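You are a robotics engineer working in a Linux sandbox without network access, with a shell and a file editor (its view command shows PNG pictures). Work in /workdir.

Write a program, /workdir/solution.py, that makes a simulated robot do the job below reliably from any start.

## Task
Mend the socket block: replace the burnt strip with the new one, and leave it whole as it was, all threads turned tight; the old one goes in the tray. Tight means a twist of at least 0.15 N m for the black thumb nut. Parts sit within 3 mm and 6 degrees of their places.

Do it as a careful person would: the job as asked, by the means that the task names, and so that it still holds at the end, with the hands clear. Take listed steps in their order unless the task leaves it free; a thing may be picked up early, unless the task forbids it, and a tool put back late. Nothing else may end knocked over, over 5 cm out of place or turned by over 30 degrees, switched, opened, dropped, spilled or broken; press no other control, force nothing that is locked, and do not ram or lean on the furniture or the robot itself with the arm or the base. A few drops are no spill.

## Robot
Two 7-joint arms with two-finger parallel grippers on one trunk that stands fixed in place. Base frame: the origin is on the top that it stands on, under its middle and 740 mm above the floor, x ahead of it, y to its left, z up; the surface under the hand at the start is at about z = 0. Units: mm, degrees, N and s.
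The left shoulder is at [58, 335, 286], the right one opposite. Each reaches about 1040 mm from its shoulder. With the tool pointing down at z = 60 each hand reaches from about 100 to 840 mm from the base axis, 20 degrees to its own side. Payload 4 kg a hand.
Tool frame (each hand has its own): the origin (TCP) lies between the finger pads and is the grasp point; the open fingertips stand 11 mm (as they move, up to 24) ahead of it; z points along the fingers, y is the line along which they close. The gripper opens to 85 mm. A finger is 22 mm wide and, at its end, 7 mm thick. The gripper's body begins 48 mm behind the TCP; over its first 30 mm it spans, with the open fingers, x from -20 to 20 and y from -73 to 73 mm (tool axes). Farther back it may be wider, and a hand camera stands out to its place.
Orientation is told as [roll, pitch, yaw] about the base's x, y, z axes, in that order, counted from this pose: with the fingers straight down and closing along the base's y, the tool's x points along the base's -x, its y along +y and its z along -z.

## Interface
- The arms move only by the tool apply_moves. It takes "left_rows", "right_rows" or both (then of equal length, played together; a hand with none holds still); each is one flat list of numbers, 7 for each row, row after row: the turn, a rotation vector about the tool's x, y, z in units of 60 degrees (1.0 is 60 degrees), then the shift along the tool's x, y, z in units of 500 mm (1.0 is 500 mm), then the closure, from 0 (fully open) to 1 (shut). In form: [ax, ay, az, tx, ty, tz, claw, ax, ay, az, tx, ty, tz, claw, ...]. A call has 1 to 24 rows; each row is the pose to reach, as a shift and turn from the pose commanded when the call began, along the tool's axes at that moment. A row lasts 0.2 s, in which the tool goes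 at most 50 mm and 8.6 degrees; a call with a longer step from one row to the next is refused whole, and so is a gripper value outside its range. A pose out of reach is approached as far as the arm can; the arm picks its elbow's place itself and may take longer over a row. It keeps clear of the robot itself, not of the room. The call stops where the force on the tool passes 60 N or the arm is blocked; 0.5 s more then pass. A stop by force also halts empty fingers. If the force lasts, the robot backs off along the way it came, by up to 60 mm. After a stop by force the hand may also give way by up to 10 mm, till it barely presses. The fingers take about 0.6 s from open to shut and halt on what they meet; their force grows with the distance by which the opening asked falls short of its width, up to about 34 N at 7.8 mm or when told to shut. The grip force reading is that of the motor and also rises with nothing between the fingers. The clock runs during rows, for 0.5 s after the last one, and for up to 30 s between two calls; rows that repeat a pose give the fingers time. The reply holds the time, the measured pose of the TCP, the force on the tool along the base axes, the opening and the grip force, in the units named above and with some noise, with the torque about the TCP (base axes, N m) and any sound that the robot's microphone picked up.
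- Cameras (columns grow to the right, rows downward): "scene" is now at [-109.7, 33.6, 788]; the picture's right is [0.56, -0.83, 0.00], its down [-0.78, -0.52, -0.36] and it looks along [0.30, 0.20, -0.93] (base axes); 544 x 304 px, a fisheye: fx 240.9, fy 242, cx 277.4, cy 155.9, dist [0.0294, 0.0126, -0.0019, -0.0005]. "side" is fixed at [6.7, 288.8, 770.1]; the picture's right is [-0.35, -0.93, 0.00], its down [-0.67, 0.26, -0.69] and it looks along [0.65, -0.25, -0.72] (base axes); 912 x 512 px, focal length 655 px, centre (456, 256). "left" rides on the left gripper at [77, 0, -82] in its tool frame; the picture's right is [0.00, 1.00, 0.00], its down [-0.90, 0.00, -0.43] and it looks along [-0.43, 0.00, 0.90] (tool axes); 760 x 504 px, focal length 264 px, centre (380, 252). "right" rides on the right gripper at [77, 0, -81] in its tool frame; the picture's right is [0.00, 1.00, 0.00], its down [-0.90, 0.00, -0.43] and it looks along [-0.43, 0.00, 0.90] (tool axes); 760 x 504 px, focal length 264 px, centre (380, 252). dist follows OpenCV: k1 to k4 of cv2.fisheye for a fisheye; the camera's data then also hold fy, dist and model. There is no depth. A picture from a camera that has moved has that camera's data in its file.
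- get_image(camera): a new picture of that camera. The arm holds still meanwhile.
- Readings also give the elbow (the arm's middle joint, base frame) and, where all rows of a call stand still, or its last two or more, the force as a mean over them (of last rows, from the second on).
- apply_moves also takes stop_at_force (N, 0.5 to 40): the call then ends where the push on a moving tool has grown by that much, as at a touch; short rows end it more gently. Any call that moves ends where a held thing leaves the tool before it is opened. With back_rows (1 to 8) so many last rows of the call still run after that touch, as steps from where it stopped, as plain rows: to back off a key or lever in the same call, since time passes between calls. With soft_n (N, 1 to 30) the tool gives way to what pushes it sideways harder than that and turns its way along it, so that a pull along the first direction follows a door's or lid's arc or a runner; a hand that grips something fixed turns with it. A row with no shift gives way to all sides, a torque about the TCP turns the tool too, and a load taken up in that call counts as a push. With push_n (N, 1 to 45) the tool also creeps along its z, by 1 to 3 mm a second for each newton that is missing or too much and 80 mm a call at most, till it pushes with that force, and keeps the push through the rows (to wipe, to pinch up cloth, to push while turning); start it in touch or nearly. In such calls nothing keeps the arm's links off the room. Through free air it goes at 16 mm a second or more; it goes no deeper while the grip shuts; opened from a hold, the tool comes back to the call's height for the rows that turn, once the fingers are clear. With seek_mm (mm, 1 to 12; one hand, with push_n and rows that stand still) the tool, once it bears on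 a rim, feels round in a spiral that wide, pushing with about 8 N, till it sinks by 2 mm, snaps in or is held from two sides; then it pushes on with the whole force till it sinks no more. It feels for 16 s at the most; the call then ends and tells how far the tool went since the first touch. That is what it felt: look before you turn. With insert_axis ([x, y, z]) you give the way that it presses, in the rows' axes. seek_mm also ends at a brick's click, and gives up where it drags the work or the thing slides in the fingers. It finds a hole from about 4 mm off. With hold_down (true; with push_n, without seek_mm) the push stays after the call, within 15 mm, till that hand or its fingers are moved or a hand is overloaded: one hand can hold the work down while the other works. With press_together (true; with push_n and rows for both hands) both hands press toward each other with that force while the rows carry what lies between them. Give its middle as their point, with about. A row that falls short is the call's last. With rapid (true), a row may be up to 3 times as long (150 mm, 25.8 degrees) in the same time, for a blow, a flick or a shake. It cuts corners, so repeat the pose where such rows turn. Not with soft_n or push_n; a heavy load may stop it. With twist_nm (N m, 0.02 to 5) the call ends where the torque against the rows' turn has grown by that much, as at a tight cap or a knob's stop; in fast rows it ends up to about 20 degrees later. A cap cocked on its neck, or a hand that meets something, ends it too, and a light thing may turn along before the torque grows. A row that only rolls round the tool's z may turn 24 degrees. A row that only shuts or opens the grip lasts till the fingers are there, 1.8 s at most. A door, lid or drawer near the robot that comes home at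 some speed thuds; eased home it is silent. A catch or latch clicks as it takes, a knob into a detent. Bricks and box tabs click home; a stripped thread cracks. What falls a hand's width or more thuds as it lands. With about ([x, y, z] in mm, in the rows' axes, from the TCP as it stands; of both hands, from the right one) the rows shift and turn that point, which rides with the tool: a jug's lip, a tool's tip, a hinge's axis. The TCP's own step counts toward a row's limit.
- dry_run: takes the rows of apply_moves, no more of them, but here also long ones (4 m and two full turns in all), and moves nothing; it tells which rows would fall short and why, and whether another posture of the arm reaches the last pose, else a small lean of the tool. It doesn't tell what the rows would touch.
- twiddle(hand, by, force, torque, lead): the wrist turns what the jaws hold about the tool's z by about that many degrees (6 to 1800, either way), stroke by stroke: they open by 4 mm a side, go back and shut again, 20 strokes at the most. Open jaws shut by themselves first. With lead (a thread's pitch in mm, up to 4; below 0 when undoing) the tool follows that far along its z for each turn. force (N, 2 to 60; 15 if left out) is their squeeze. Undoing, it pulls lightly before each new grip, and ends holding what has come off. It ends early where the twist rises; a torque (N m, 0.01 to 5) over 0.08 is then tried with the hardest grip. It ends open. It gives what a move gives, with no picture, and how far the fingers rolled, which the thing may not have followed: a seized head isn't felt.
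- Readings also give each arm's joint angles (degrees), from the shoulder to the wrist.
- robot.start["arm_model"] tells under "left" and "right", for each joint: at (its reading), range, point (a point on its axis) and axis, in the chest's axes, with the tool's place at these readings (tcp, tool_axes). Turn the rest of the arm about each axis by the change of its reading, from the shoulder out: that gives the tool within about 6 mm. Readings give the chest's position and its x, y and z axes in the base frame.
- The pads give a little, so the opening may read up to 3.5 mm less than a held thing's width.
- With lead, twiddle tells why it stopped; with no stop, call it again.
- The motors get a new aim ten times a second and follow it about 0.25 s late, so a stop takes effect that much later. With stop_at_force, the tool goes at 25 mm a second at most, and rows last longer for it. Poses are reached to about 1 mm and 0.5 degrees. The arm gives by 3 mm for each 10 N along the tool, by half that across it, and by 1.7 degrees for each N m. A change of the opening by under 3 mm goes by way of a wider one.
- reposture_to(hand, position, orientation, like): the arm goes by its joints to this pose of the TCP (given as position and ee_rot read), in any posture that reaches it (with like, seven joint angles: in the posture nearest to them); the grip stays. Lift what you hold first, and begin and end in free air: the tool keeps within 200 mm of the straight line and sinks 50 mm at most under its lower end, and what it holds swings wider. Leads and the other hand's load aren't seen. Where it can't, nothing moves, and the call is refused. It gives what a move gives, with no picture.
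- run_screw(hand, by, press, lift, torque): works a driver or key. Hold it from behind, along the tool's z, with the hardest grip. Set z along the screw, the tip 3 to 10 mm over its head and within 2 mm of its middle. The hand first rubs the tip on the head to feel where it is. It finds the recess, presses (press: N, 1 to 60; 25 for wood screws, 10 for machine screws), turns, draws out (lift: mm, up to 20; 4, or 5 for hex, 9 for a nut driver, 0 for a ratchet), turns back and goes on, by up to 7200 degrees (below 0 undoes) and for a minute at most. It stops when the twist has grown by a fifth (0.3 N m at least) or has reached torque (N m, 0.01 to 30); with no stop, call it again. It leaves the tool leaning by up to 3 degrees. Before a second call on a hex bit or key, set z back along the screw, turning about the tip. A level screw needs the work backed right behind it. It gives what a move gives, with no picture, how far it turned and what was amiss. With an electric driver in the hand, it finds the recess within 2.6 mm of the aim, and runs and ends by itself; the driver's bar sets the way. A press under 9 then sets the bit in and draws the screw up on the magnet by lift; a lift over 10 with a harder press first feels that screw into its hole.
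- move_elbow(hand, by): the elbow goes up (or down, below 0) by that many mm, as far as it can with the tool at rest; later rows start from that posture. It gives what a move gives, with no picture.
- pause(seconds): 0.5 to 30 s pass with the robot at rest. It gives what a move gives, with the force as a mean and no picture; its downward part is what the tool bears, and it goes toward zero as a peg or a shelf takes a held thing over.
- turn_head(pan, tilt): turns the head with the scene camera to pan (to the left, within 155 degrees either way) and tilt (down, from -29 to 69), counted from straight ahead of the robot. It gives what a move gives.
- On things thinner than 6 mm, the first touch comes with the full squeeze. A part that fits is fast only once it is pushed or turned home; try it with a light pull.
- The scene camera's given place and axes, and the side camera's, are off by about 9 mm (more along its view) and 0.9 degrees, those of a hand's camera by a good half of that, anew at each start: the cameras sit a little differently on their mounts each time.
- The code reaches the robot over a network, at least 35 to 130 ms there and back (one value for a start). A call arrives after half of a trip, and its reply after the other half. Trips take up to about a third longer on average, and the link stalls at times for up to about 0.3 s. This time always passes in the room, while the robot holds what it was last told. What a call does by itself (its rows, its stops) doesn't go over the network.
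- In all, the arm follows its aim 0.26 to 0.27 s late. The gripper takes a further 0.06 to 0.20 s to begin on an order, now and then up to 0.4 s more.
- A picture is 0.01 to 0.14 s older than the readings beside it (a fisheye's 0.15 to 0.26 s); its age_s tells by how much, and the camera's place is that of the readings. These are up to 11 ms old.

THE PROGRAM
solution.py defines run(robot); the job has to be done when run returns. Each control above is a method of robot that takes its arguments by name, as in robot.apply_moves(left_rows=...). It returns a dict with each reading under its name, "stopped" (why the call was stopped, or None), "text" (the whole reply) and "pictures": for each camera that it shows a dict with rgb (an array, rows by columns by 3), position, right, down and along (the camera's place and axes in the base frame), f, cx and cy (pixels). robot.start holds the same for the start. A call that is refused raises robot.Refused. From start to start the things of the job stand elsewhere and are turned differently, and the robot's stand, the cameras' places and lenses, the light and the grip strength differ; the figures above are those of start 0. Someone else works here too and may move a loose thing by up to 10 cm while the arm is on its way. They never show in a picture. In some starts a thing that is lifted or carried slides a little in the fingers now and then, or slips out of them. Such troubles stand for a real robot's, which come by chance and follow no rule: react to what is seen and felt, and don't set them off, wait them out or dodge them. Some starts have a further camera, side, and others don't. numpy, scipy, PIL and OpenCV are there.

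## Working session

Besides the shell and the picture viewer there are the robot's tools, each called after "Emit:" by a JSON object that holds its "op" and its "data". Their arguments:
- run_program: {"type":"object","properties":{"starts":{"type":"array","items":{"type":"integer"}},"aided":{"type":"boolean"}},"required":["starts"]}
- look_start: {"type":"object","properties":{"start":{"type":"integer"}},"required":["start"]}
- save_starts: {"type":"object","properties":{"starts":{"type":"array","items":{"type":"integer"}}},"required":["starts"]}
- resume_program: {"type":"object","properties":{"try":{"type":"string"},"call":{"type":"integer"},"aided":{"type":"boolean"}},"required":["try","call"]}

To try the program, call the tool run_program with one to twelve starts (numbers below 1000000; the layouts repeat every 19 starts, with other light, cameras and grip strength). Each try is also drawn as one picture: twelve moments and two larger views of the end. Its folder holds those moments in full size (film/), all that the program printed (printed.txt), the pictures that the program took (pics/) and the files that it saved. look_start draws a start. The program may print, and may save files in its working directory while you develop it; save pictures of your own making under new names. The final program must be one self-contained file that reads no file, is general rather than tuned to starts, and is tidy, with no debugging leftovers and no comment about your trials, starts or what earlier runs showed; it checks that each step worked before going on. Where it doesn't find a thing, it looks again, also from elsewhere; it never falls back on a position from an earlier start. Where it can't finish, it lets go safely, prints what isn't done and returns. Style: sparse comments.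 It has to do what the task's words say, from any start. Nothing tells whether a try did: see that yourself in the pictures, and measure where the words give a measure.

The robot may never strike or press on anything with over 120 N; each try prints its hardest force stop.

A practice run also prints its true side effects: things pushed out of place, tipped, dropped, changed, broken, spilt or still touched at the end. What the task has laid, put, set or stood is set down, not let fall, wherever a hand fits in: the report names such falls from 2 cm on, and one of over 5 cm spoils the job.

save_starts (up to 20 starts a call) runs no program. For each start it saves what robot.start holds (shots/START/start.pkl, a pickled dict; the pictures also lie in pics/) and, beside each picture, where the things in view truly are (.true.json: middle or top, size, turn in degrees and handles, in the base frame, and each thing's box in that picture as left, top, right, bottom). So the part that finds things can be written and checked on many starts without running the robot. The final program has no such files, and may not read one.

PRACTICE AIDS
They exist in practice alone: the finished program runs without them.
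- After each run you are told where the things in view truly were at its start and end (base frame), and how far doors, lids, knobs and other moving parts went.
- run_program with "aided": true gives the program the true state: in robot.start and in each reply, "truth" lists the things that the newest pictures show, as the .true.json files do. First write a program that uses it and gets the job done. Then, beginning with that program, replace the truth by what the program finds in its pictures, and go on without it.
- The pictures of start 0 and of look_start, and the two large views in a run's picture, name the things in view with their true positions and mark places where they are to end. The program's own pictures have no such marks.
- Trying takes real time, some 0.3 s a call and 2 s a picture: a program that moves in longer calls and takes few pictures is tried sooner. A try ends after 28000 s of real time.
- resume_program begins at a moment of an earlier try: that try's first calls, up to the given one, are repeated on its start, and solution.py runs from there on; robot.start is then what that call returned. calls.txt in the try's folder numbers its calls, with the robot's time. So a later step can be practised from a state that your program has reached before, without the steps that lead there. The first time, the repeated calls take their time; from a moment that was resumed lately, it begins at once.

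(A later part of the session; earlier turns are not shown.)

```bash
cd /workdir; ls; wc -l src/*.py; grep "^##" runs/028_start116/trace.txt | cut -c1-200 | tail -40
```

```text
dev
pics
runs
shots
solution.py
src
src_014
src_016
src_020
src_022
src_023
src_027
src_028
start0
tools_layout.py
   387 src/a_core.py
   110 src/b_parts.py
   318 src/c_sight.py
    40 src/c_truth.py
  1010 src/d_job.py
   106 src/z_dev.py
  1971 total
## 328   study thumb nut True [-125.5   72.9    0. ] 174.10 tilt 0.0 err [ -3.1   3.3 -13.5] yaw -0.6 truetilt 41
## 328   located thumb nut [-125.5   72.9    0. ] 174.10 tilt 0.0 err [ -3.1   3.3 -13.5] yaw -0.6 truetilt 41
## 328   rescue tilt 0 grip [-125.5   72.9   35. ] head -36 lean 0 open 39 end [-90. 200.  35.] head -30 lean 0 left 0 cpu 28
## 334 Setback: the fingers met something on their way down.
## 341   block [449.6 476.1   0. ] 45.23
## 347   study thumb nut True [-125.8   72.8    0. ] 178.90 tilt 0.0 err [ -3.2   3.4 -13.5] yaw 3.2 truetilt 40
## 347   located thumb nut [-125.8   72.8    0. ] 178.90 tilt 0.0 err [ -3.2   3.4 -13.5] yaw 3.2 truetilt 40
## 347   rescue tilt 0 grip [-125.8   72.8   35. ] head -1 lean 0 open 40 end [-90. 200.  35.] head 0 lean 0 left 0 cpu 29
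## 359 Setback: the fingers did not close on the thumb nut.
## 365   block [448.8 477.    0. ] 44.59
## 371   study thumb nut True [-123.6   62.1   26. ] -18.30 tilt 101.8 err [ 1.1 -3.1  2.5] yaw -0.7 truetilt 90
## 371   located thumb nut [-123.6   62.1   26. ] -18.30 tilt 101.8 err [ 1.1 -3.1  2.5] yaw -0.7 truetilt 90
## 371   rescue tilt 102 grip [-123.7   82.2   38.4] head -90 lean 40 open 40 end [ -87.8 -105.9   32.9] head -30 lean -48 left 14 cpu 34
## 388 Setback: the fingers met something on their way down.
## 400   block [448.8 477.1   0. ] 44.57
## 406   study thumb nut True [-124.2   70.9   11.6] -112.80 tilt 7.2 err [ 0.6 -0.6 -2.9] yaw -5.2 truetilt 90
## 406   located thumb nut [-124.2   70.9   11.6] -112.80 tilt 7.2 err [ 0.6 -0.6 -2.9] yaw -5.2 truetilt 90
## 406   rescue tilt 7 grip [-124.4   71.8   36.5] head -53 lean 0 open 39 end [-88.6 198.5  24.8] head -60 lean -7 left 3 cpu 39
## 415 Setback: the fingers met something on their way down.
## 422   block [448.8 477.2   0. ] 44.61
## 427   study thumb nut True [-123.7   61.7   26.6] 24.10 tilt 101.3 err [ 1.1 -3.3  3.1] yaw -3.3 truetilt 90
## 427   located thumb nut [-123.7   61.7   26.6] 24.10 tilt 101.3 err [ 1.1 -3.3  3.1] yaw -3.3 truetilt 90
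## 427   rescue tilt 101 grip [-122.3   87.5   32.8] head -95 lean 68 open 39 end [-101.1 -110.9   34.7] head -90 lean -32 left 5 cpu 46
## 447 Setback: the thumb nut is no longer where it was.
## 460   block [448.9 477.3   0. ] 44.57
## 465   study thumb nut True [-123.6   62.2   25.6] 32.80 tilt 99.5 err [ 1.4 -2.7  2.4] yaw 5.3 truetilt 90
## 465   located thumb nut [-123.6   62.2   25.6] 32.80 tilt 99.5 err [ 1.4 -2.7  2.4] yaw 5.3 truetilt 90
## 465   rescue tilt 100 grip [-123.2   76.5   39.3] head -94 lean 20 open 39 end [ -95.6 -110.5   33.7] head -60 lean -48 left 32 cpu 55
## 489 Setback: the fingers met something on their way down.
## 505   block [448.8 477.1   0. ] 44.58
## 510   study thumb nut True [-124.    62.3   25.1] 23.60 tilt 101.2 err [ 0.9 -2.7  1.7] yaw -3.8 truetilt 90
## 510   located thumb nut [-124.    62.3   25.1] 23.60 tilt 101.2 err [ 0.9 -2.7  1.7] yaw -3.8 truetilt 90
## 510   rescue tilt 101 grip [-124.    69.7   36.2] head -89 lean 0 open 40 end [ -96.3 -108.6   31.7] head -60 lean -48 left 53 cpu 65
## 526 Setback: the fingers met something on their way down.
## 534   block [448.9 476.9   0. ] 44.58
## 539   study thumb nut True [-123.4   62.2   26.3] 21.50 tilt 102.4 err [ 1.3 -3.1  2.7] yaw -5.9 truetilt 90
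## 539   located thumb nut [-123.4   62.2   26.3] 21.50 tilt 102.4 err [ 1.3 -3.1  2.7] yaw -5.9 truetilt 90
## 539   rescue tilt 102 grip [-119.9   81.8   38.6] head -106 lean 40 open 41 end [ -91.1 -110.7   32.8] head -60 lean -48 left 22 cpu 77
## 564 Setback: the fingers met something on their way down.
## 580 Stopped, as a step failed every time. Not done: take off the near thumb nut; take off the cover; pull off the far outlet; pull off the middle outlet; pull off the near outlet; put the burnt str
```

```bash
cd /workdir; cat src/a_core.py
```

```text
"""Mends the socket block: swaps its burnt strip for the new one and closes it up again.

Lengths are in mm, angles in degrees. A part's frame has its origin under its middle and x along it.
"""
from contextlib import suppress
from itertools import product

import cv2
import numpy as np
from scipy.ndimage import maximum_filter1d
from scipy.optimize import least_squares
from scipy.spatial import ConvexHull, QhullError
from scipy.spatial.transform import Rotation
from scipy.special import expit

AHEAD, ACROSS, UP = np.eye(3)
LEVEL = np.diag([-1., 1., -1.])


class Setback(Exception):
    """A step did not work, but may be tried again."""


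class Barred(Setback):
    """The arm has no way to a place, and has not set out."""


class Stuck(Exception):
    """The job cannot go on."""


MISHAPS = Setback, QhullError, ValueError, cv2.error


# ---------------------------------------------------------------- geometry

def spin(vector):
    return Rotation.from_rotvec(vector, degrees=True).as_matrix()


def rotvec(R):
    return Rotation.from_matrix(R).as_rotvec(degrees=True)


def norm(vector):
    return np.linalg.norm(vector, axis=-1)


def wrap(angle, period=360):
    return (angle + period / 2) % period - period / 2


def bearing(vector):
    return np.degrees(np.arctan2(vector[1], vector[0]))


def angle_about(axis, a, b):
    return np.degrees(np.arctan2(np.cross(a, b) @ axis, a @ b - (a @ axis) * (b @ axis)))


class Pose:
    def __init__(self, p, R=np.eye(3)):
        self.p, self.R = np.array(p, float), R

    def __matmul__(self, other):
        return Pose(self.at(other.p), self.R @ other.R)

    def at(self, points):
        return np.asarray(points, float) @ self.R.T + self.p

    def local(self, points):
        return (np.asarray(points, float) - self.p) @ self.R

    def inverse(self):
        return Pose(-self.p @ self.R, self.R.T)

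    def moved(self, shift):
        return Pose(self.p + shift, self.R)

    def turned(self, angle, about=None):
        about, R = self.p if about is None else about, spin(UP * angle)
        return Pose(about + R @ (self.p - about), R @ self.R)

    @property
    def heading(self):
        return bearing(self.R[:, 1]) - 90

    @property
    def tilt(self):
        return np.degrees(np.arccos(np.clip(self.R[2, 2], -1, 1)))


def flat(point, heading=0.):
    return Pose(point, spin(UP * heading))


def tool(heading, lean=0., roll=0.):
    """Fingers down and leaning out toward the heading; without roll the camera is on top."""
    return spin(UP * heading) @ spin(-ACROSS * lean) @ np.diag([1., -1., -1.]) @ spin(UP * roll)


def facing(pose):
    """The heading of a tool pose."""
    return bearing(pose.R[:, 1]) + 90


def between(a, b, step=40., angle=8.):
    turn = rotvec(b.R @ a.R.T)
    n = max(1, int(np.ceil(max(norm(b.p - a.p) / step, norm(turn) / angle))))
    return [Pose(a.p + (b.p - a.p) * k / n, spin(turn * k / n) @ a.R) for k in range(1, n + 1)]


def through(stops, step, angle):
    return [pose for leg in zip(stops, stops[1:]) for pose in between(*leg, step, angle)]


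def box(length, width, top, bottom=0.):
    return np.array(list(product((-length / 2, length / 2), (-width / 2, width / 2), (bottom, top))))


def rounded(length, width, radius, top, bottom=0., steps=3):
    """The corners of a box whose upright edges are rounded."""
    arc = np.radians(np.linspace(0, 90, steps))
    quarter = np.c_[length / 2 - radius * (1 - np.cos(arc)), width / 2 - radius * (1 - np.sin(arc))]
    return np.array([(x * a, y * b, z) for x, y in quarter for a in (-1, 1) for b in (-1, 1) for z in (bottom, top)])


class Solid:
    """A convex obstacle. Moving things are lists of balls: x, y, z, radius."""

    def __init__(self, corners, margin=1.5):
        self.planes, self.margin = ConvexHull(corners).equations, margin

    def gap(self, balls):
        outside = (balls[:, :3] @ self.planes[:, :3].T + self.planes[:, 3]).max(1)
        return (outside - balls[:, 3]).min() - self.margin

    def rise(self, balls):
        """How far each list of balls has to be raised to pass over."""
        up = self.planes[:, 2]
        inside = balls[..., 3:] + self.margin - balls[..., :3] @ self.planes[:, :3].T - self.planes[:, 3]
        over = (inside[..., up > 1e-6] / up[up > 1e-6]).min(-1)
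        return (over * (inside - over[..., None] * up > -1e-6).all(-1)).max(-1)


def placed(pose, balls):
    return np.hstack([pose.at(balls[:, :3]), balls[:, 3:]])


def apart(a, b):
    return (norm(a[:, None, :3] - b[None, :, :3]) - a[:, None, 3] - b[None, :, 3]).min()


# ---------------------------------------------------------------- the arms

def tip_ahead(width):
    return np.interp(width, (30, 46, 58, 85), (24, 22, 19.6, 11))


def hand_balls(width):
    tip, half = tip_ahead(width), width / 2
    balls = [(0, 0, -100, 40), (0, 0, -140, 46), (77, 0, -95, 28)]
    for side in (-1, 1):
        balls += [(x, side * (half + 3.5), tip - back, 4) for x in (-7, 0, 7) for back in (4, 12, 20, 28, 36)]
        balls += [(x, side * (half + 10), tip - 50, 11) for x in (-5, 5)]
        balls += [(0, side * (half / 2 + 27), -45, 17), (0, side * (46 + half / 4), -65, 20),
                  (0, side * 35, -90, 26), (55, side * 25, -150, 26)]
    return np.array(balls, float)


def pinch(point, heading, lean, clear, width, roll=0.):
    """The tool pose whose fingertips close over the point and keep that far above it."""
    R = tool(heading, lean, roll)
    rise = clear + 11 * np.sin(np.radians(lean)) + 4 * np.cos(np.radians(lean))
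    return Pose(point + UP * rise - R[:, 2] * (tip_ahead(width) - 4), R)


class Chain:
    """The kinematics of one arm."""

    def __init__(self, start, side):
        model = start['arm_model'][side]
        chest = Pose(start['chest position'], np.array(start['chest axes']).T)
        self.at, self.range = np.array(model['at']), np.array(model['range'])
        self.points = chest.at(model['point'])
        self.axes = np.array(model['axis']) @ chest.R.T
        self.axes /= norm(self.axes)[:, None]
        self.tcp = chest @ Pose(model['tcp'], Rotation.from_matrix(np.array(model['tool_axes']).T).as_matrix())
        self.shoulder = self.points[1]
        self.upper, self.fore, self.hand = norm(np.diff([*self.points[[1, 3, 5]], self.tcp.p], axis=0))

    def forward(self, q):
        turns = spin(self.axes * (q - self.at)[:, None])
        R, shift = np.eye(3), np.zeros(3)
        joints, axes = np.empty((7, 3)), np.empty((7, 3))
        for i in range(7):
            joints[i], axes[i] = R @ self.points[i] + shift, R @ self.axes[i]
            R = R @ turns[i]
            shift = joints[i] - R @ self.points[i]
        return Pose(shift, R) @ self.tcp, joints, axes

    def allowed(self, q):
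        return q[3] > 10 and np.all(q > self.range[:, 0] + 4) and np.all(q < self.range[:, 1] - 4)

    def wrist(self, pose):
        return pose.p - pose.R[:, 2] * self.hand - self.shoulder

    def reaches(self, pose):
        return 262 < norm(self.wrist(pose)) < self.upper + self.fore - 4

    def azimuth(self, point):
        return bearing(point - self.shoulder)

    def solve(self, pose, swivel=0.):
        """Joint angles for the pose with the third joint at the swivel, or None."""
        if not self.reaches(pose):
            return None
        wrist, a, b = self.wrist(pose), self.upper, self.fore
        d = norm(wrist)
        q = np.zeros(7)
        q[:4] = (bearing(wrist) * self.axes[0, 2],
                 np.degrees(np.arccos(wrist[2] / d) - np.arccos((a * a + d * d - b * b) / (2 * a * d))),
                 swivel, np.degrees(np.arccos((d * d - a * a - b * b) / (2 * a * b))))
        for _ in range(12):
            straight, joints, axes = self.forward(q)
            miss = wrist + self.shoulder - joints[5]
            if norm(miss) < .5:
                break
            slope = np.cross(axes[:2], joints[5] - joints[:2]).T
            slope = np.c_[slope, np.cross(axes[3], joints[5] - joints[3])]
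            q[[0, 1, 3]] += np.degrees(np.linalg.lstsq(slope, miss, rcond=None)[0]).clip(-20, 20)
        else:
            return None
        found = []
        hinge = np.cross(straight.R[:, 2], pose.R[:, 2]) + 1e-9 * axes[5]
        for sign in (1, -1):
            bent = q.copy()
            bent[4] = angle_about(axes[4], axes[5], sign * hinge)
            bent[5] = sign * angle_about(hinge / norm(hinge), straight.R[:, 2], pose.R[:, 2])
            unrolled, _, last = self.forward(bent)
            bent[6] = angle_about(last[6], unrolled.R[:, 0], pose.R[:, 0])
            if self.allowed(bent):
                found.append(bent)
        return min(found, key=lambda q: abs(q[4]), default=None)

    def trace(self, q, way):
        """The postures that the arm takes along these rows, or None where it can't follow them."""
        postures = []
        for pose in way:
            before = q
            for _ in range(15):
                now, joints, axes = self.forward(q)
                miss = np.r_[(pose.p - now.p) / 1000, np.radians(rotvec(pose.R @ now.R.T))]
                if np.abs(miss).max() < 2e-4:
                    break
                J = np.vstack([np.cross(axes, now.p - joints).T / 1000, axes.T])
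                step = np.degrees(J.T @ np.linalg.solve(J @ J.T + 1e-6 * np.eye(6), miss))
                q = q + step * min(1, 10 / np.abs(step).max())
            else:
                return None
            if not self.allowed(q) or np.abs(q - before).max() > 35:
                return None
            postures.append(q)
        return postures

    def balls(self, q, width):
        pose, joints, _ = self.forward(q)
        links = [np.linspace((*joints[0], 50), (*joints[1], 56), 3),
                 np.linspace((*joints[1], 56), (*joints[3], 60), 10),
                 np.linspace((*joints[3], 60), (*joints[5], 54), 8),
                 np.linspace((*joints[5], 58), (*pose.at([0, 0, -175]), 46), 4)]
        return np.vstack([*links, placed(pose, hand_balls(width))])


class Arm(Chain):
    def __init__(self, rig, side):
        super().__init__(rig.robot.start, side)
        self.rig, self.side = rig, side
        self.read(rig.robot.start)
        self.aim = self.pose
        self.opening = 0. if self.squeeze > 10 else min(self.width, 85.)

    def read(self, reply):
        def value(name):
            return reply[f'{self.side}_{name}']
        R = Rotation.from_euler('xyz', value('ee_rot'), degrees=True).as_matrix() @ LEVEL
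        self.pose, self.q = Pose(value('position'), R), np.array(value('joint angles'))
        self.width, self.squeeze = value('gripper_width'), value('finger_force')
        self.force = np.array(reply.get(f'{self.side}_mean force', value('wrist_force')))
        self.torque = np.array(value('wrist_torque'))

    def play(self, way, **options):
        """Runs the poses as rows. True if the touch or twist that was asked for ended them."""
        for first in range(0, len(way), 24):
            rows = []
            for pose in way[first:first + 24]:
                step = self.aim.inverse() @ pose
                rows += [*rotvec(step.R) / 60, *step.p / 500, 1 - self.opening / 85]
            stopped = self.rig.call('apply_moves', **{f'{self.side}_rows': [float(v) for v in rows]}, **options)
            if stopped and "row's line" in stopped:
                self.aim = min(between(self.aim, pose, .1, .1), key=lambda step: norm(step.p - self.pose.p))
            else:
                self.aim = self.pose if stopped else pose
            if stopped and (not options or any(word in stopped for word in ('limit', 'blocked', 'left the tool'))):
                raise Setback(stopped.split(';')[0])
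            if stopped:
                return True
            short = norm(self.pose.p - pose.p) > 15 or norm(rotvec(self.pose.R.T @ pose.R)) > 5
            if short and 'push_n' not in options:
                self.aim = self.pose
                raise Setback(f'the {self.side} arm fell short')
        return False

    def go(self, pose, step=40., rest=0, **options):
        return self.play(between(self.aim, pose, step) + [pose] * rest, **options)

    def shift(self, by, step=40., rest=0, **options):
        return self.go(self.aim.moved(by), step, rest, **options)

    def corrected(self, pose):
        """The aim that brings the tool to this pose if the arm keeps its present offset."""
        return Pose(pose.p + (self.aim.p - self.pose.p).clip(-6, 6), self.aim.R @ self.pose.R.T @ pose.R)

    def settle(self, pose, within=.6, step=20.):
        self.go(self.corrected(pose) if norm(pose.p - self.pose.p) < 25 else pose, step)
        for _ in range(4):
            miss = pose.p - self.pose.p
            if norm(miss * (1, 1, .4)) < within:
                break
            self.go(Pose(self.aim.p + .7 * miss.clip(-6, 6), self.corrected(pose).R))

    def push(self, way, force, **options):
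        self.play(way, push_n=force, insert_axis=(-UP @ self.aim.R).tolist(), **options)

    def press(self, force, circle=0., **options):
        """Pushes down, feeling round in a circle if one is given, and eases off; gives the height that it reached."""
        way = [self.aim.moved(circle * min(1, k / 8) * spin(UP * 45 * k)[0]).turned(.8 * np.sin(1.26 * k))
               for k in range(1, 16)] if circle else [self.aim] * 2
        self.push(way + [self.aim], force, **options)
        height = self.pose.p[2]
        for _ in range(6):
            if norm(self.force) < 3:
                break
            self.shift(.35 * self.force, rest=2)
        self.aim = self.pose
        return height

    def grip(self, opening):
        self.opening = opening
        self.play([self.aim])

    def swing(self, q):
        pose = self.forward(q)[0]
        orientation = Rotation.from_matrix(pose.R @ LEVEL).as_euler('xyz', degrees=True)
        stopped = self.rig.call('reposture_to', hand=self.side, position=pose.p.tolist(),
                                orientation=orientation.tolist(), like=q.tolist())
        self.aim = pose
        if stopped or norm(self.pose.p - pose.p) > 15:
            self.aim = self.pose
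            raise Setback(stopped or f'the {self.side} arm fell short')


class Rig:
    def __init__(self, robot):
        self.robot, self.snaps = robot, 0
        self.arms = [Arm(self, side) for side in ('left', 'right')]

    def ask(self, name, **arguments):
        try:
            reply = getattr(self.robot, name)(**arguments)
        except self.robot.Refused as refusal:
            raise Setback(f'{name} was refused: {refusal}')
        # An outlet snaps as it goes home and pops as it comes loose.
        heard = str(reply.get('heard'))
        self.snaps += heard.count('snap') - heard.count('pop')
        return reply

    def call(self, name, **arguments):
        reply = self.ask(name, **arguments)
        for arm in self.arms:
            arm.read(reply)
        return reply['stopped']

    def other(self, arm):
        return self.arms[arm is self.arms[0]]
```

```bash
cd /workdir; cat src/b_parts.py; cat src/c_sight.py
```

```text
# ---------------------------------------------------------------- the things

class Look:
    """What shows of a thing in one colour: convex pieces, each added to (1) or cut from (0) those before."""

    def __init__(self, colour, *pieces):
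        self.colour, self.pieces = colour, pieces
        self.corners = np.vstack([corners for corners, _ in pieces])

    def repeated(self, shifts):
        return Look(self.colour, *[(corners + shift, solid) for shift in shifts for corners, solid in self.pieces])

    def placed(self, pose):
        return Look(self.colour, *[(pose.at(corners), solid) for corners, solid in self.pieces])


class Kind:
    """A sort of thing: its size, sharp marks and rougher outline, how the fingers take it, and how it may tip over."""

    def __init__(self, name, size, marks, outline=(), held=0, opening=0, clear=0, grips=(0,), period=180, tipped=()):
        self.name, self.size, self.period = name, size, period
        self.marks, self.looks, self.tipped = marks, [*marks, *outline], tipped
        self.held, self.opening, self.clear, self.grips = held, opening, clear, grips
        length, width, height = size
        self.long = length > 100
        self.step, self.sides = (2., period) if self.long else (1.5, min(period, 90))
        along, across = (np.linspace(4 - d / 2, d / 2 - 4, int(d // 14) + 2) for d in (length, width))
        self.balls = np.array([(x, y, z, 4) for x in along for y in across for z in (4, height - 4)])
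        if period < 90:
            self.balls[:, :2] /= np.maximum(1, norm(self.balls[:, :2]) / along[-1])[:, None]

    def foot(self, pose):
        """The point under the thing's middle that is as low as its lowest."""
        return np.r_[pose.at(UP * self.size[2] / 2)[:2], placed(pose, self.balls)[:, 2].min() - 4]

    def among(self, pose, others):
        return any(norm((self.foot(pose) - self.foot(other))[:2]) < .6 * self.size[1] for other in others)

    def upright(self, pose):
        return pose if self.long else flat(self.foot(pose), pose.heading)

    def squared(self, pose, across, point):
        """The pose that pads closing along this axis turn the thing to."""
        side = max((pose.R @ spin(UP * turn)[:, 1] for turn in range(0, 360, self.sides)), key=across.dot)
        axis = np.cross(side, across) + 1e-9
        R = spin(axis / norm(axis) * angle_about(axis / norm(axis), side, across))
        return Pose(point + R @ (pose.p - point), R @ pose.R)

    def showing(self, pose):
        return min([(0 * UP, self.marks), *self.tipped], key=lambda lie: abs(norm(lie[0]) - pose.tilt))[1]

    def fills(self, width, spare=4):
        return -4 < width - self.held < spare


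# Places in the block's frame, whose origin is on the table.
OUTLETS, STUDS, CHANNEL = (70, 0, -70), (131, -131), 14
BOARD_TOP, BASE_TOP, OUTLET_FOOT, COVER_TOP, OUTLET_TOP, STUD_TOP = 10, 18, 34, 42, 52, 54
BOARD = np.array([(-410, -200), (410, 80)])
TRAY_FLOOR = 4
PITCH, THREAD = 1., 6.
TIGHT, FIRM = .22, .33

PINS = Look('pin', *[(piece + ACROSS * side * v, 1) for side in (-1, 1)
                     for piece, v in ((rounded(4.4, 4.4, 2.2, 18, 18), 9.4), (box(7.8, 1.8, 18, 18), 6.2))])
FACE = Look('white', (rounded(42, 38, 4, 18, 18), 1))
FLANK = Look('grey', (rounded(50, 46, 2, 4), 1), (rounded(42, 38, 4, 18), 1))
PLATE = Look('white', (rounded(50, 46, 2, 0), 1), (box(14, 8, 0), 0))
SLOT = Look('pin', (box(14, 8, 0), 1))
CROWN = Look('slate', (rounded(24.6, 24.6, 12.3, 15, 15, 5), 1), (rounded(6.4, 6.4, 3.2, 15, 15, 4), 0))
KNOB = Look('black', (rounded(24.6, 24.6, 12.3, 15, 3, 5), 1), (rounded(16, 16, 8, 3, 0, 4), 1))
SHELL = Look('orange', (rounded(300, 58, 3, 24), 1), *[(box(42.5, 38.5, 24, 24) + AHEAD * u, 0) for u in OUTLETS])
INSERTS = [box(39, 8, 10.5, 10.5) + AHEAD * u for u in OUTLETS]
RIBS = [box(length, 12, 15, 10) + AHEAD * u for u, length in ((-95, 10), (-35, 30), (35, 30), (95, 10))]
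SEATS = [(u, 0, OUTLET_FOOT) for u in OUTLETS]

NUT = Kind('thumb nut', (26, 26, 15), [CROWN], [KNOB], held=25, opening=40, clear=2, period=15,
           tipped=[(AHEAD * 25, [KNOB, CROWN]), (AHEAD * 90, [KNOB])])
COVER = Kind('cover', (300, 58, 24), [SHELL], held=58, opening=78, clear=9)
OUTLET = Kind('outlet', (50, 46, 18), [PINS], [FACE], held=38, opening=56, clear=8.5,
              tipped=[(AHEAD * 30, [PINS, FACE]), (ACROSS * 30, [PINS, FACE]), (AHEAD * 180, [SLOT, PLATE]),
                      (AHEAD * 106, [FLANK]), (ACROSS * 106, [FLANK])])
NEW = Kind('new strip', (200, 12, 15), [Look('red', (box(200, 12, 10), 1), *product(INSERTS, [0]), *product(RIBS, [1])),
                                        Look('brass', *product(INSERTS, [1]), *product(RIBS, [0]))],
           held=12, opening=30, clear=8.2, grips=(-35, 35))
BURNT = Kind('burnt strip', (200, 12, 15), [Look('scorched', *product(INSERTS, [1]), *product(RIBS, [0]))],
             held=12, opening=22, clear=8.2, grips=(-35, 35))
TRAY = Kind('tray', (240, 85, 22), [Look('grey', (np.vstack([rounded(240, 85, 9, 22, 22), box(228, 74, 0)]), 1))])
BASE = Kind('base of the block', (300, 58, BASE_TOP), [Look('grey', (box(300, 58, BASE_TOP, BOARD_TOP), 1))])
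BLOCK = Kind('socket block', (300, 58, OUTLET_TOP), [PINS.repeated(SEATS)], [FACE.repeated(SEATS)])
LEAFLET = Look('paper', (np.array([(x, y, z) for x in (-210., 210.) for y, z in ((96, 0), (-96, 0), (-39, 265))]), 1))


class Part:
    """A thing with its place in the block's frame, its pose as last known and a spot to put it down on."""

    def __init__(self, kind, *home):
        self.kind, self.home = kind, flat(home)
        self.pose = self.spot = None
        self.steady = False

    def solid(self, pose=None):
        return Solid((pose or self.pose).at(box(*self.kind.size)))


def board_inset(block, points):
    """How far inside the repair board's edge the points lie."""
    local = block.local(points)[..., :2]
    return np.minimum(local - BOARD[0], BOARD[1] - local).min(-1)


# ---------------------------------------------------------------- seeing

# Which of a thing's own three shifts and three turns a fit may change.
LYING, LEVELLED, TILTED, FREE, SUNK = [0, 1, 5], [0, 1, 2, 5], [0, 1, 2, 4, 5], [0, 1, 2, 3, 4, 5], [1, 2]


def ramp(value, low, high):
    return np.clip((value - low) / (high - low), 0, 1)


def finger_hulls(width):
    tip, half = tip_ahead(width), width / 2
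    pad = [(x, half + y, tip - z) for x in (-11, 11) for y, z in ((0, 0), (7.5, 0), (0, 38), (14, 38))]
    links = [(x, half + y, tip - z) for x in (-18, 18) for y, z in ((0, 38), (20, 40), (28, 52))]
    links += [(x, y, z) for x in (-20, 20) for y, z in ((0, -85), (46 + width / 4, -58), (45, -100))]
    return [np.array(hull) * (1, side, 1) for hull in (pad, links) for side in (-1, 1)] + [box(44, 70, -55, -100)]


class Shot:
    """A picture and its camera. Colours are counted from that of the wood in it."""

    def __init__(self, picture):
        self.given = Pose(picture['position'], np.array([picture[axis] for axis in ('right', 'down', 'along')]).T)
        self.camera = self.given
        self.focal = np.array([picture['f'], picture.get('fy', picture['f'])])
        self.centre = np.array([picture['cx'], picture['cy']]) - .5
        self.fisheye = picture['dist'] if picture.get('model') == 'fisheye' else None
        rgb = np.float32(picture['rgb']) + 4
        sample = np.log(rgb[::4, ::4].reshape(-1, 3))
        sample = sample[sample[:, 1] > np.log(40)]
        tint, wood = sample - sample[:, 1:2], np.array([.14, 0, -.3])
        for within in (.16, .1, .08):
            near = norm(tint - wood) < within
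            wood = np.median(tint[near], axis=0)
        self.rgb = rgb / np.float32(np.exp(wood + np.median(sample[near, 1])))
        self.seen, self.maps = np.ones(rgb.shape[:2], bool), {}

    def colour(self, name):
        if name not in self.maps:
            r, g, b = np.moveaxis(self.rgb, 2, 0)

            def pin():
                around = cv2.morphologyEx(self.rgb, cv2.MORPH_CLOSE, np.ones((21, 21)))
                return (ramp(1 - g / around[..., 1], .1, .6) * ramp(around[..., 1], .75, .9)
                        * ramp(around[..., 2] / around[..., 0], 1.15, 1.3) * ramp(b / r, 1.05, 1.2))
            self.maps[name] = {
                'red': lambda: ramp(r / g, 1.2, 2.2) * ramp(b / g, .7, .95),
                'brass': lambda: ramp(b / g, .85, .55) * ramp(r / g, 1.8, 1.3),
                'orange': lambda: ramp(r - g, .08, .22) * ramp(b / g, 1.25, 1.1),
                'grey': lambda: ramp(b / r, 1.08, 1.35),
                'paper': lambda: ramp(b / r, 1.08, 1.3) * ramp(g, .9, 1.15),
                'white': lambda: ramp(b / r, 1.08, 1.3) * ramp(g, 1.1, 1.4),
                'slate': lambda: ramp(b / r, 1.1, 1.45) * ramp(g, .12, .26) * ramp(g, .9, .7),
                'black': lambda: ramp(2.5 * r - 1.5 * b, .6, .25) * ramp(g, .9, .65),
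                'scorched': lambda: ramp(b / r, 1.25, .95) * ramp(r, .65, .5),
                'wood': lambda: ramp(np.hypot(np.log(r / g), np.log(b / g)), .24, .16) * ramp(g, .45, .6),
                'light': lambda: g, 'pin': pin}[name]()
        return self.maps[name]

    def pixels(self, points):
        local = self.camera.local(points)
        if self.fisheye is None:
            return local[..., :2] / np.maximum(local[..., 2:], 1e-3) * self.focal + self.centre
        out = norm(local[..., :2])[..., None] + 1e-9
        angle = np.arctan2(out, local[..., 2:])
        return local[..., :2] / out * angle * np.polyval([*self.fisheye[::-1], 1], angle ** 2) * self.focal + self.centre

    def around(self, corners, margin, stride=1):
        """The pixels, as columns and rows, of the box around these points."""
        pixels, size = self.pixels(corners), self.seen.shape[::-1]
        low, high = (np.clip(end, 0, size).astype(int) for end in (pixels.min(0) - margin, pixels.max(0) + margin))
        return np.mgrid[low[0]:high[0]:stride, low[1]:high[1]:stride].reshape(2, -1).T

    def depth(self, pieces, pose, pixels):
        """How many pixels deep inside the outline of the pieces each pixel lies."""
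        rays, depth = (pixels - self.centre) / self.focal, np.full(len(pixels), -99.)
        for corners, solid in pieces:
            planes = ConvexHull(np.vstack([self.camera.local(pose.at(corners)), np.zeros(3)])).equations
            sides = planes[np.abs(planes[:, 3]) < 1e-6]
            sides = sides / norm(sides[:, :2])[:, None] * self.focal[0]
            outside = (sides[:, :2] @ rays.T + sides[:, 2:3]).max(0)
            depth = np.maximum(depth, -outside) if solid else np.minimum(depth, outside)
        return depth

    def hide(self, corners, pose, margin=2):
        pixels = self.around(pose.at(corners), margin)
        column, row = pixels[self.depth([(corners, 1)], pose, pixels) > -margin].T
        self.seen[row, column] = False

    def sample(self, colour, points):
        """The colour's strength at these points of the room, and whether they are in view."""
        pixels = np.float32(self.pixels(points).clip(-9, 9999))
        return [cv2.remap(np.float32(image), pixels, None, cv2.INTER_LINEAR)
                for image in (self.colour(colour) * self.seen, self.seen)]


def fit(looks, shots, pose, ways, blurs=(3., 1.5, .7)):
    """Moves the pose till the looks cover their colours in the shots."""
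    def moved(x):
        change = np.zeros(6)
        change[ways] = x
        return pose @ Pose(change[:3], spin(change[3:]))
    x = np.zeros(len(ways))
    for blur in blurs:
        bands = []
        for look, shot in product(looks, shots):
            pixels = shot.around(moved(x).at(look.corners), 4 * blur, 1 + int(blur / 1.4))
            pixels = pixels[np.abs(shot.depth(look.pieces, moved(x), pixels)) < 2.5 * blur + 1]
            pixels = pixels[shot.seen[pixels[:, 1], pixels[:, 0]]]
            image = cv2.GaussianBlur(shot.colour(look.colour), (0, 0), blur)
            bands.append((look, shot, pixels, image[pixels[:, 1], pixels[:, 0]]))

        def misfit(x):
            return np.concatenate([expit(shot.depth(look.pieces, moved(x), pixels) / (.6 * blur + .15)) - seen
                                   for look, shot, pixels, seen in bands] + [.05 * x])
        x = least_squares(misfit, x, bounds=(-50, 50), loss='soft_l1', f_scale=.25, x_scale='jac', ftol=1e-4,
                          max_nfev=10).x
    return moved(x)


def compared(look, shots, pose):
    """For the pixels in view in and around the look: how deep inside they lie, and the strength of its colour."""
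    samples = []
    for shot in shots:
        pixels = shot.around(pose.at(look.corners), 5)
        depth = shot.depth(look.pieces, pose, pixels)
        near = shot.seen[pixels[:, 1], pixels[:, 0]] & (depth > -4)
        samples.append((depth[near], shot.colour(look.colour)[pixels[near, 1], pixels[near, 0]]))
    return np.hstack(samples)


def agreement(look, shots, pose):
    """How well, from 0 to 1, the look and its border match the colour, and what share of it is in view."""
    depth, image = compared(look, shots, pose)
    both = np.array([expit(depth / .4), image])
    inside, border = (2 * a @ b / max(a @ a + b @ b, 1) for a, b in (both, 1 - both[:, depth < 4]))
    spread = pose.at(np.linspace(look.corners.min(0), look.corners.max(0), 20)[None])
    return min(inside, border + .15), max(shot.sample(look.colour, spread)[1].mean() for shot in shots)


def explained(look, shots, pose):
    """How much of its colour the look accounts for, less what it claims in vain."""
    depth, image = compared(look, shots, pose)
    return np.sum(image[depth > 0] - .4)


def plan(look, heading, step, border):
    """The look as it shows from straight above, less a border that has to be free of its colour."""
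    size = int((norm(look.corners[:, :2]).max() + border) / step) + 2
    image = np.zeros((2 * size + 1, 2 * size + 1), np.uint8)
    for corners, solid in look.pieces:
        points = np.int32((flat(np.zeros(3), heading).at(corners)[:, :2] / step + size) * 16)
        cv2.fillConvexPoly(image, cv2.convexHull(points), solid, shift=4)
    zone = cv2.dilate(image, cv2.getStructuringElement(cv2.MORPH_ELLIPSE, (2 * round(border / step) + 1,) * 2))
    return np.float32(image / image.sum() - (zone - image) / min(image.sum(), (zone - image).sum()))


def overhead(colour, shots, points):
    """The colour's strength at a grid of points, as a mean over the shots that show them."""
    strength, seen = np.sum([shot.sample(colour, points) for shot in shots], axis=0)
    return strength / np.maximum(seen, 1)


def square(radius, step):
    line = np.arange(-radius, radius + step, step)
    return np.dstack([*np.meshgrid(line, line), np.zeros((len(line), len(line)))])


def sightings(looks, shots, middle, radius, step, count=4, period=180):
    """The likeliest level poses for the looks within the radius, the best first."""
    reach, border = max(norm(look.corners[:, :2]).max() for look in looks), 3 * step
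    offsets = square(radius + reach + border, step)
    maps = [overhead(look.colour, shots, middle + offsets + UP * look.corners[:, 2].max()) for look in looks]
    best, turn = np.full(maps[0].shape, -9.), np.zeros(maps[0].shape)
    for heading in np.arange(0, period, np.degrees(2.5 * step / reach)):
        score = np.mean([cv2.filter2D(image, -1, plan(look, heading, step, border), borderType=cv2.BORDER_CONSTANT)
                         for look, image in zip(looks, maps)], axis=0)
        best, turn = np.maximum(best, score), np.where(score > best, heading, turn)
    best[norm(offsets) > radius] = -9
    for _ in range(count):
        at = np.unravel_index(best.argmax(), best.shape)
        if best[at] > .1:
            yield flat(middle + offsets[at], turn[at])
        best[norm(offsets - offsets[at]) < 12 * step] = -9


def confirm(kind, shots, guess, ways=LYING):
    """The thing's pose next to the guess, and how surely it is there."""
    marks = kind.showing(guess)
    # Strips and cover look much alike one outlet further along.
    shifts = OUTLETS if kind in (NEW, BURNT, COVER) else [0]
    pose = max((fit(marks, shots, guess @ Pose(AHEAD * u), ways) for u in shifts),
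               key=lambda pose: explained(marks[0], shots, pose))
    match, shown = agreement(marks[0], shots, pose)
    return pose, match * ramp(shown, .3, .6)


def find(kind, shots, near, radius, others=(), ways=LYING):
    """The pose of such a thing within the radius, on the same level and none of the others; or None."""
    pose, sure = confirm(kind, shots, near, ways)
    if sure > .78 and norm((pose.p - near.p)[:2]) < 6:
        return pose
    found = []
    for guess in sightings(kind.looks, shots, near.p, radius, kind.step):
        if not kind.among(guess, others):
            guess = flat(guess.p, near.heading + wrap(guess.heading - near.heading, kind.period))
            pose, sure = confirm(kind, shots, guess, ways)
            if sure > .7 and pose.p[2] > -25:
                found.append((sure - norm(pose.p - near.p) / 3000, pose))
    return max(found, key=lambda entry: entry[0])[1] if found else None


def find_tipped(kind, shots, near, radius, others, least=.75):
    """The pose of such a thing that lies tipped over within the radius of the point; or None."""
    found = []
    for turn, marks in kind.tipped:
        lie = Pose(np.zeros(3), spin(turn))
        lie = lie.moved(-kind.foot(lie))
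        # A bare outline is tried both ways round, has to match much better than marks do, and counts for less.
        bare = marks[0] in (KNOB, FLANK)
        guesses = sightings([look.placed(lie) for look in marks], shots[:1], near, radius, kind.step, period=360)
        for guess, about in product(guesses, (0, 180) if bare else (0,)):
            if not kind.among(guess, others):
                pose = fit(marks, shots, fit(marks, shots[:1], guess.turned(about) @ lie, FREE, (5., 2.5)), FREE)
                match, shown = agreement(marks[0], shots, pose)
                if (match > (.93 if bare else least) and shown > .6 and abs(pose.tilt - norm(turn)) < 32
                        and norm(kind.foot(pose) - guess.p) < 40 and not kind.among(pose, others)):
                    pose = pose if pose.tilt > 6 else flat(pose.p, pose.heading)
                    found.append((match + .03 * len(marks) - bare, pose))
    return max(found, key=lambda entry: entry[0])[1] if found else None


def collar_up(shots, nut):
    """Whether what seems a nut's top is its underside, where the collar shades the ring around it."""
    ring = spin(np.outer(range(0, 360, 15), UP))[None, :, 0]
    inner, outer = (np.median(overhead('light', shots, nut.at(ring * radius + UP * 15))) for radius in (5.8, 9.6))
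    return outer < .92 * inner


def rough_blocks(shots):
    """Where the block may be, going by its orange cover and white outlets; each points away from the robot."""
    looks = [SHELL.repeated([UP * BASE_TOP]), Look('paper', *FACE.repeated(SEATS).pieces)]
    for pose in sightings(looks, shots, AHEAD * 300, 900, 4., 2):
        yield flat(pose.p, bearing(pose.p) + wrap(pose.heading - bearing(pose.p), 180))


def find_leaflet(shots, block):
    """The standing leaflet's pose, going by the edge of its front on the table; or None."""
    edge = [Look(colour, (box(420, 36, 0) + ACROSS * v, 1)) for colour, v in (('paper', -18), ('wood', 18))]
    found = []
    for foot in sightings(edge, shots, block.p, 600, 6., period=360):
        pose = fit([LEAFLET], shots, foot @ Pose(-ACROSS * 96), LYING, (8., 4., 2.))
        if overhead('wood', shots, pose.at([[(-230, 70, 0), (230, 70, 0)]])).max() > .4:
            found.append((agreement(LEAFLET, shots, pose)[0], pose))
    sure, pose = max(found, key=lambda entry: entry[0], default=(0, None))
    return pose if sure > .7 else None


def bare_wood(shots, block):
    """A test of whether the shots show nothing but wood at given points."""
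    radius, step = 500, 2.
    points = block.at(square(radius, step) + UP * BOARD_TOP / 2)
    wood = np.max([shot.sample('wood', points)[0] for shot in shots], axis=0)
    wood = cv2.medianBlur(np.uint8(wood > .5), 5)

    def bare(points):
        column, row = ((block.local(points)[:, :2] + radius) / step).astype(int).clip(0, len(wood) - 1).T
        return wood[row, column] > 0
    return bare


class Eyes:
    def __init__(self, rig):
        self.rig, self.leaflet = rig, None
        self.first = {name: Shot(picture) for name, picture in rig.robot.start['pictures'].items()}
        self.mounts = {arm: Pose(np.zeros(3)) for arm in rig.arms}
        for arm in rig.arms:
            self.prepare(self.first[arm.side], arm)

    def picture(self, camera):
        return Shot(self.rig.ask('get_image', camera=camera)['pictures'][camera])

    def shoot(self, arm):
        self.rig.call('pause', seconds=.5)
        return self.prepare(self.picture(arm.side), arm)

    def prepare(self, shot, arm):
        shot.camera = shot.given @ self.mounts[arm]
        for corners in finger_hulls(arm.width):
            shot.hide(corners, arm.pose)
        if self.leaflet is not None:
            shot.hide(LEAFLET.corners, self.leaflet, 6)
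        return shot

    def calibrate(self, arm, shots, block):
        """Works out how the camera sits on its hand, and where the block is, from the outlets' pin holes."""
        pins, marks = np.array([(0, -8, 18), (0, 8, 18)]), []
        for shot, seat in product(shots, SEATS):
            outlet = find(OUTLET, [shot], block @ flat(seat), 25, ways=LEVELLED)
            if outlet is not None:
                marks.append((shot, pins + seat, shot.pixels(outlet.at(pins))))
        if len(marks) < 10:
            raise Setback('the outlets do not show well enough')

        def misfit(x):
            for shot in shots:
                shot.camera = shot.given @ Pose(x[:3], spin(x[3:6]))
            pose = block @ flat(x[6:9], x[9])
            misses = [(shot.pixels(pose.at(points)) - pixels).ravel() for shot, points, pixels in marks]
            return np.concatenate([*misses, [.5 * x[8]]])
        x = least_squares(misfit, np.zeros(10), loss='soft_l1', f_scale=.3).x
        if np.median(np.abs(misfit(x))) > .5:
            raise Setback('the views of the block do not agree')
        self.mounts[arm] = Pose(x[:3], spin(x[3:6]))
        return block @ flat(x[6:9], x[9])
```

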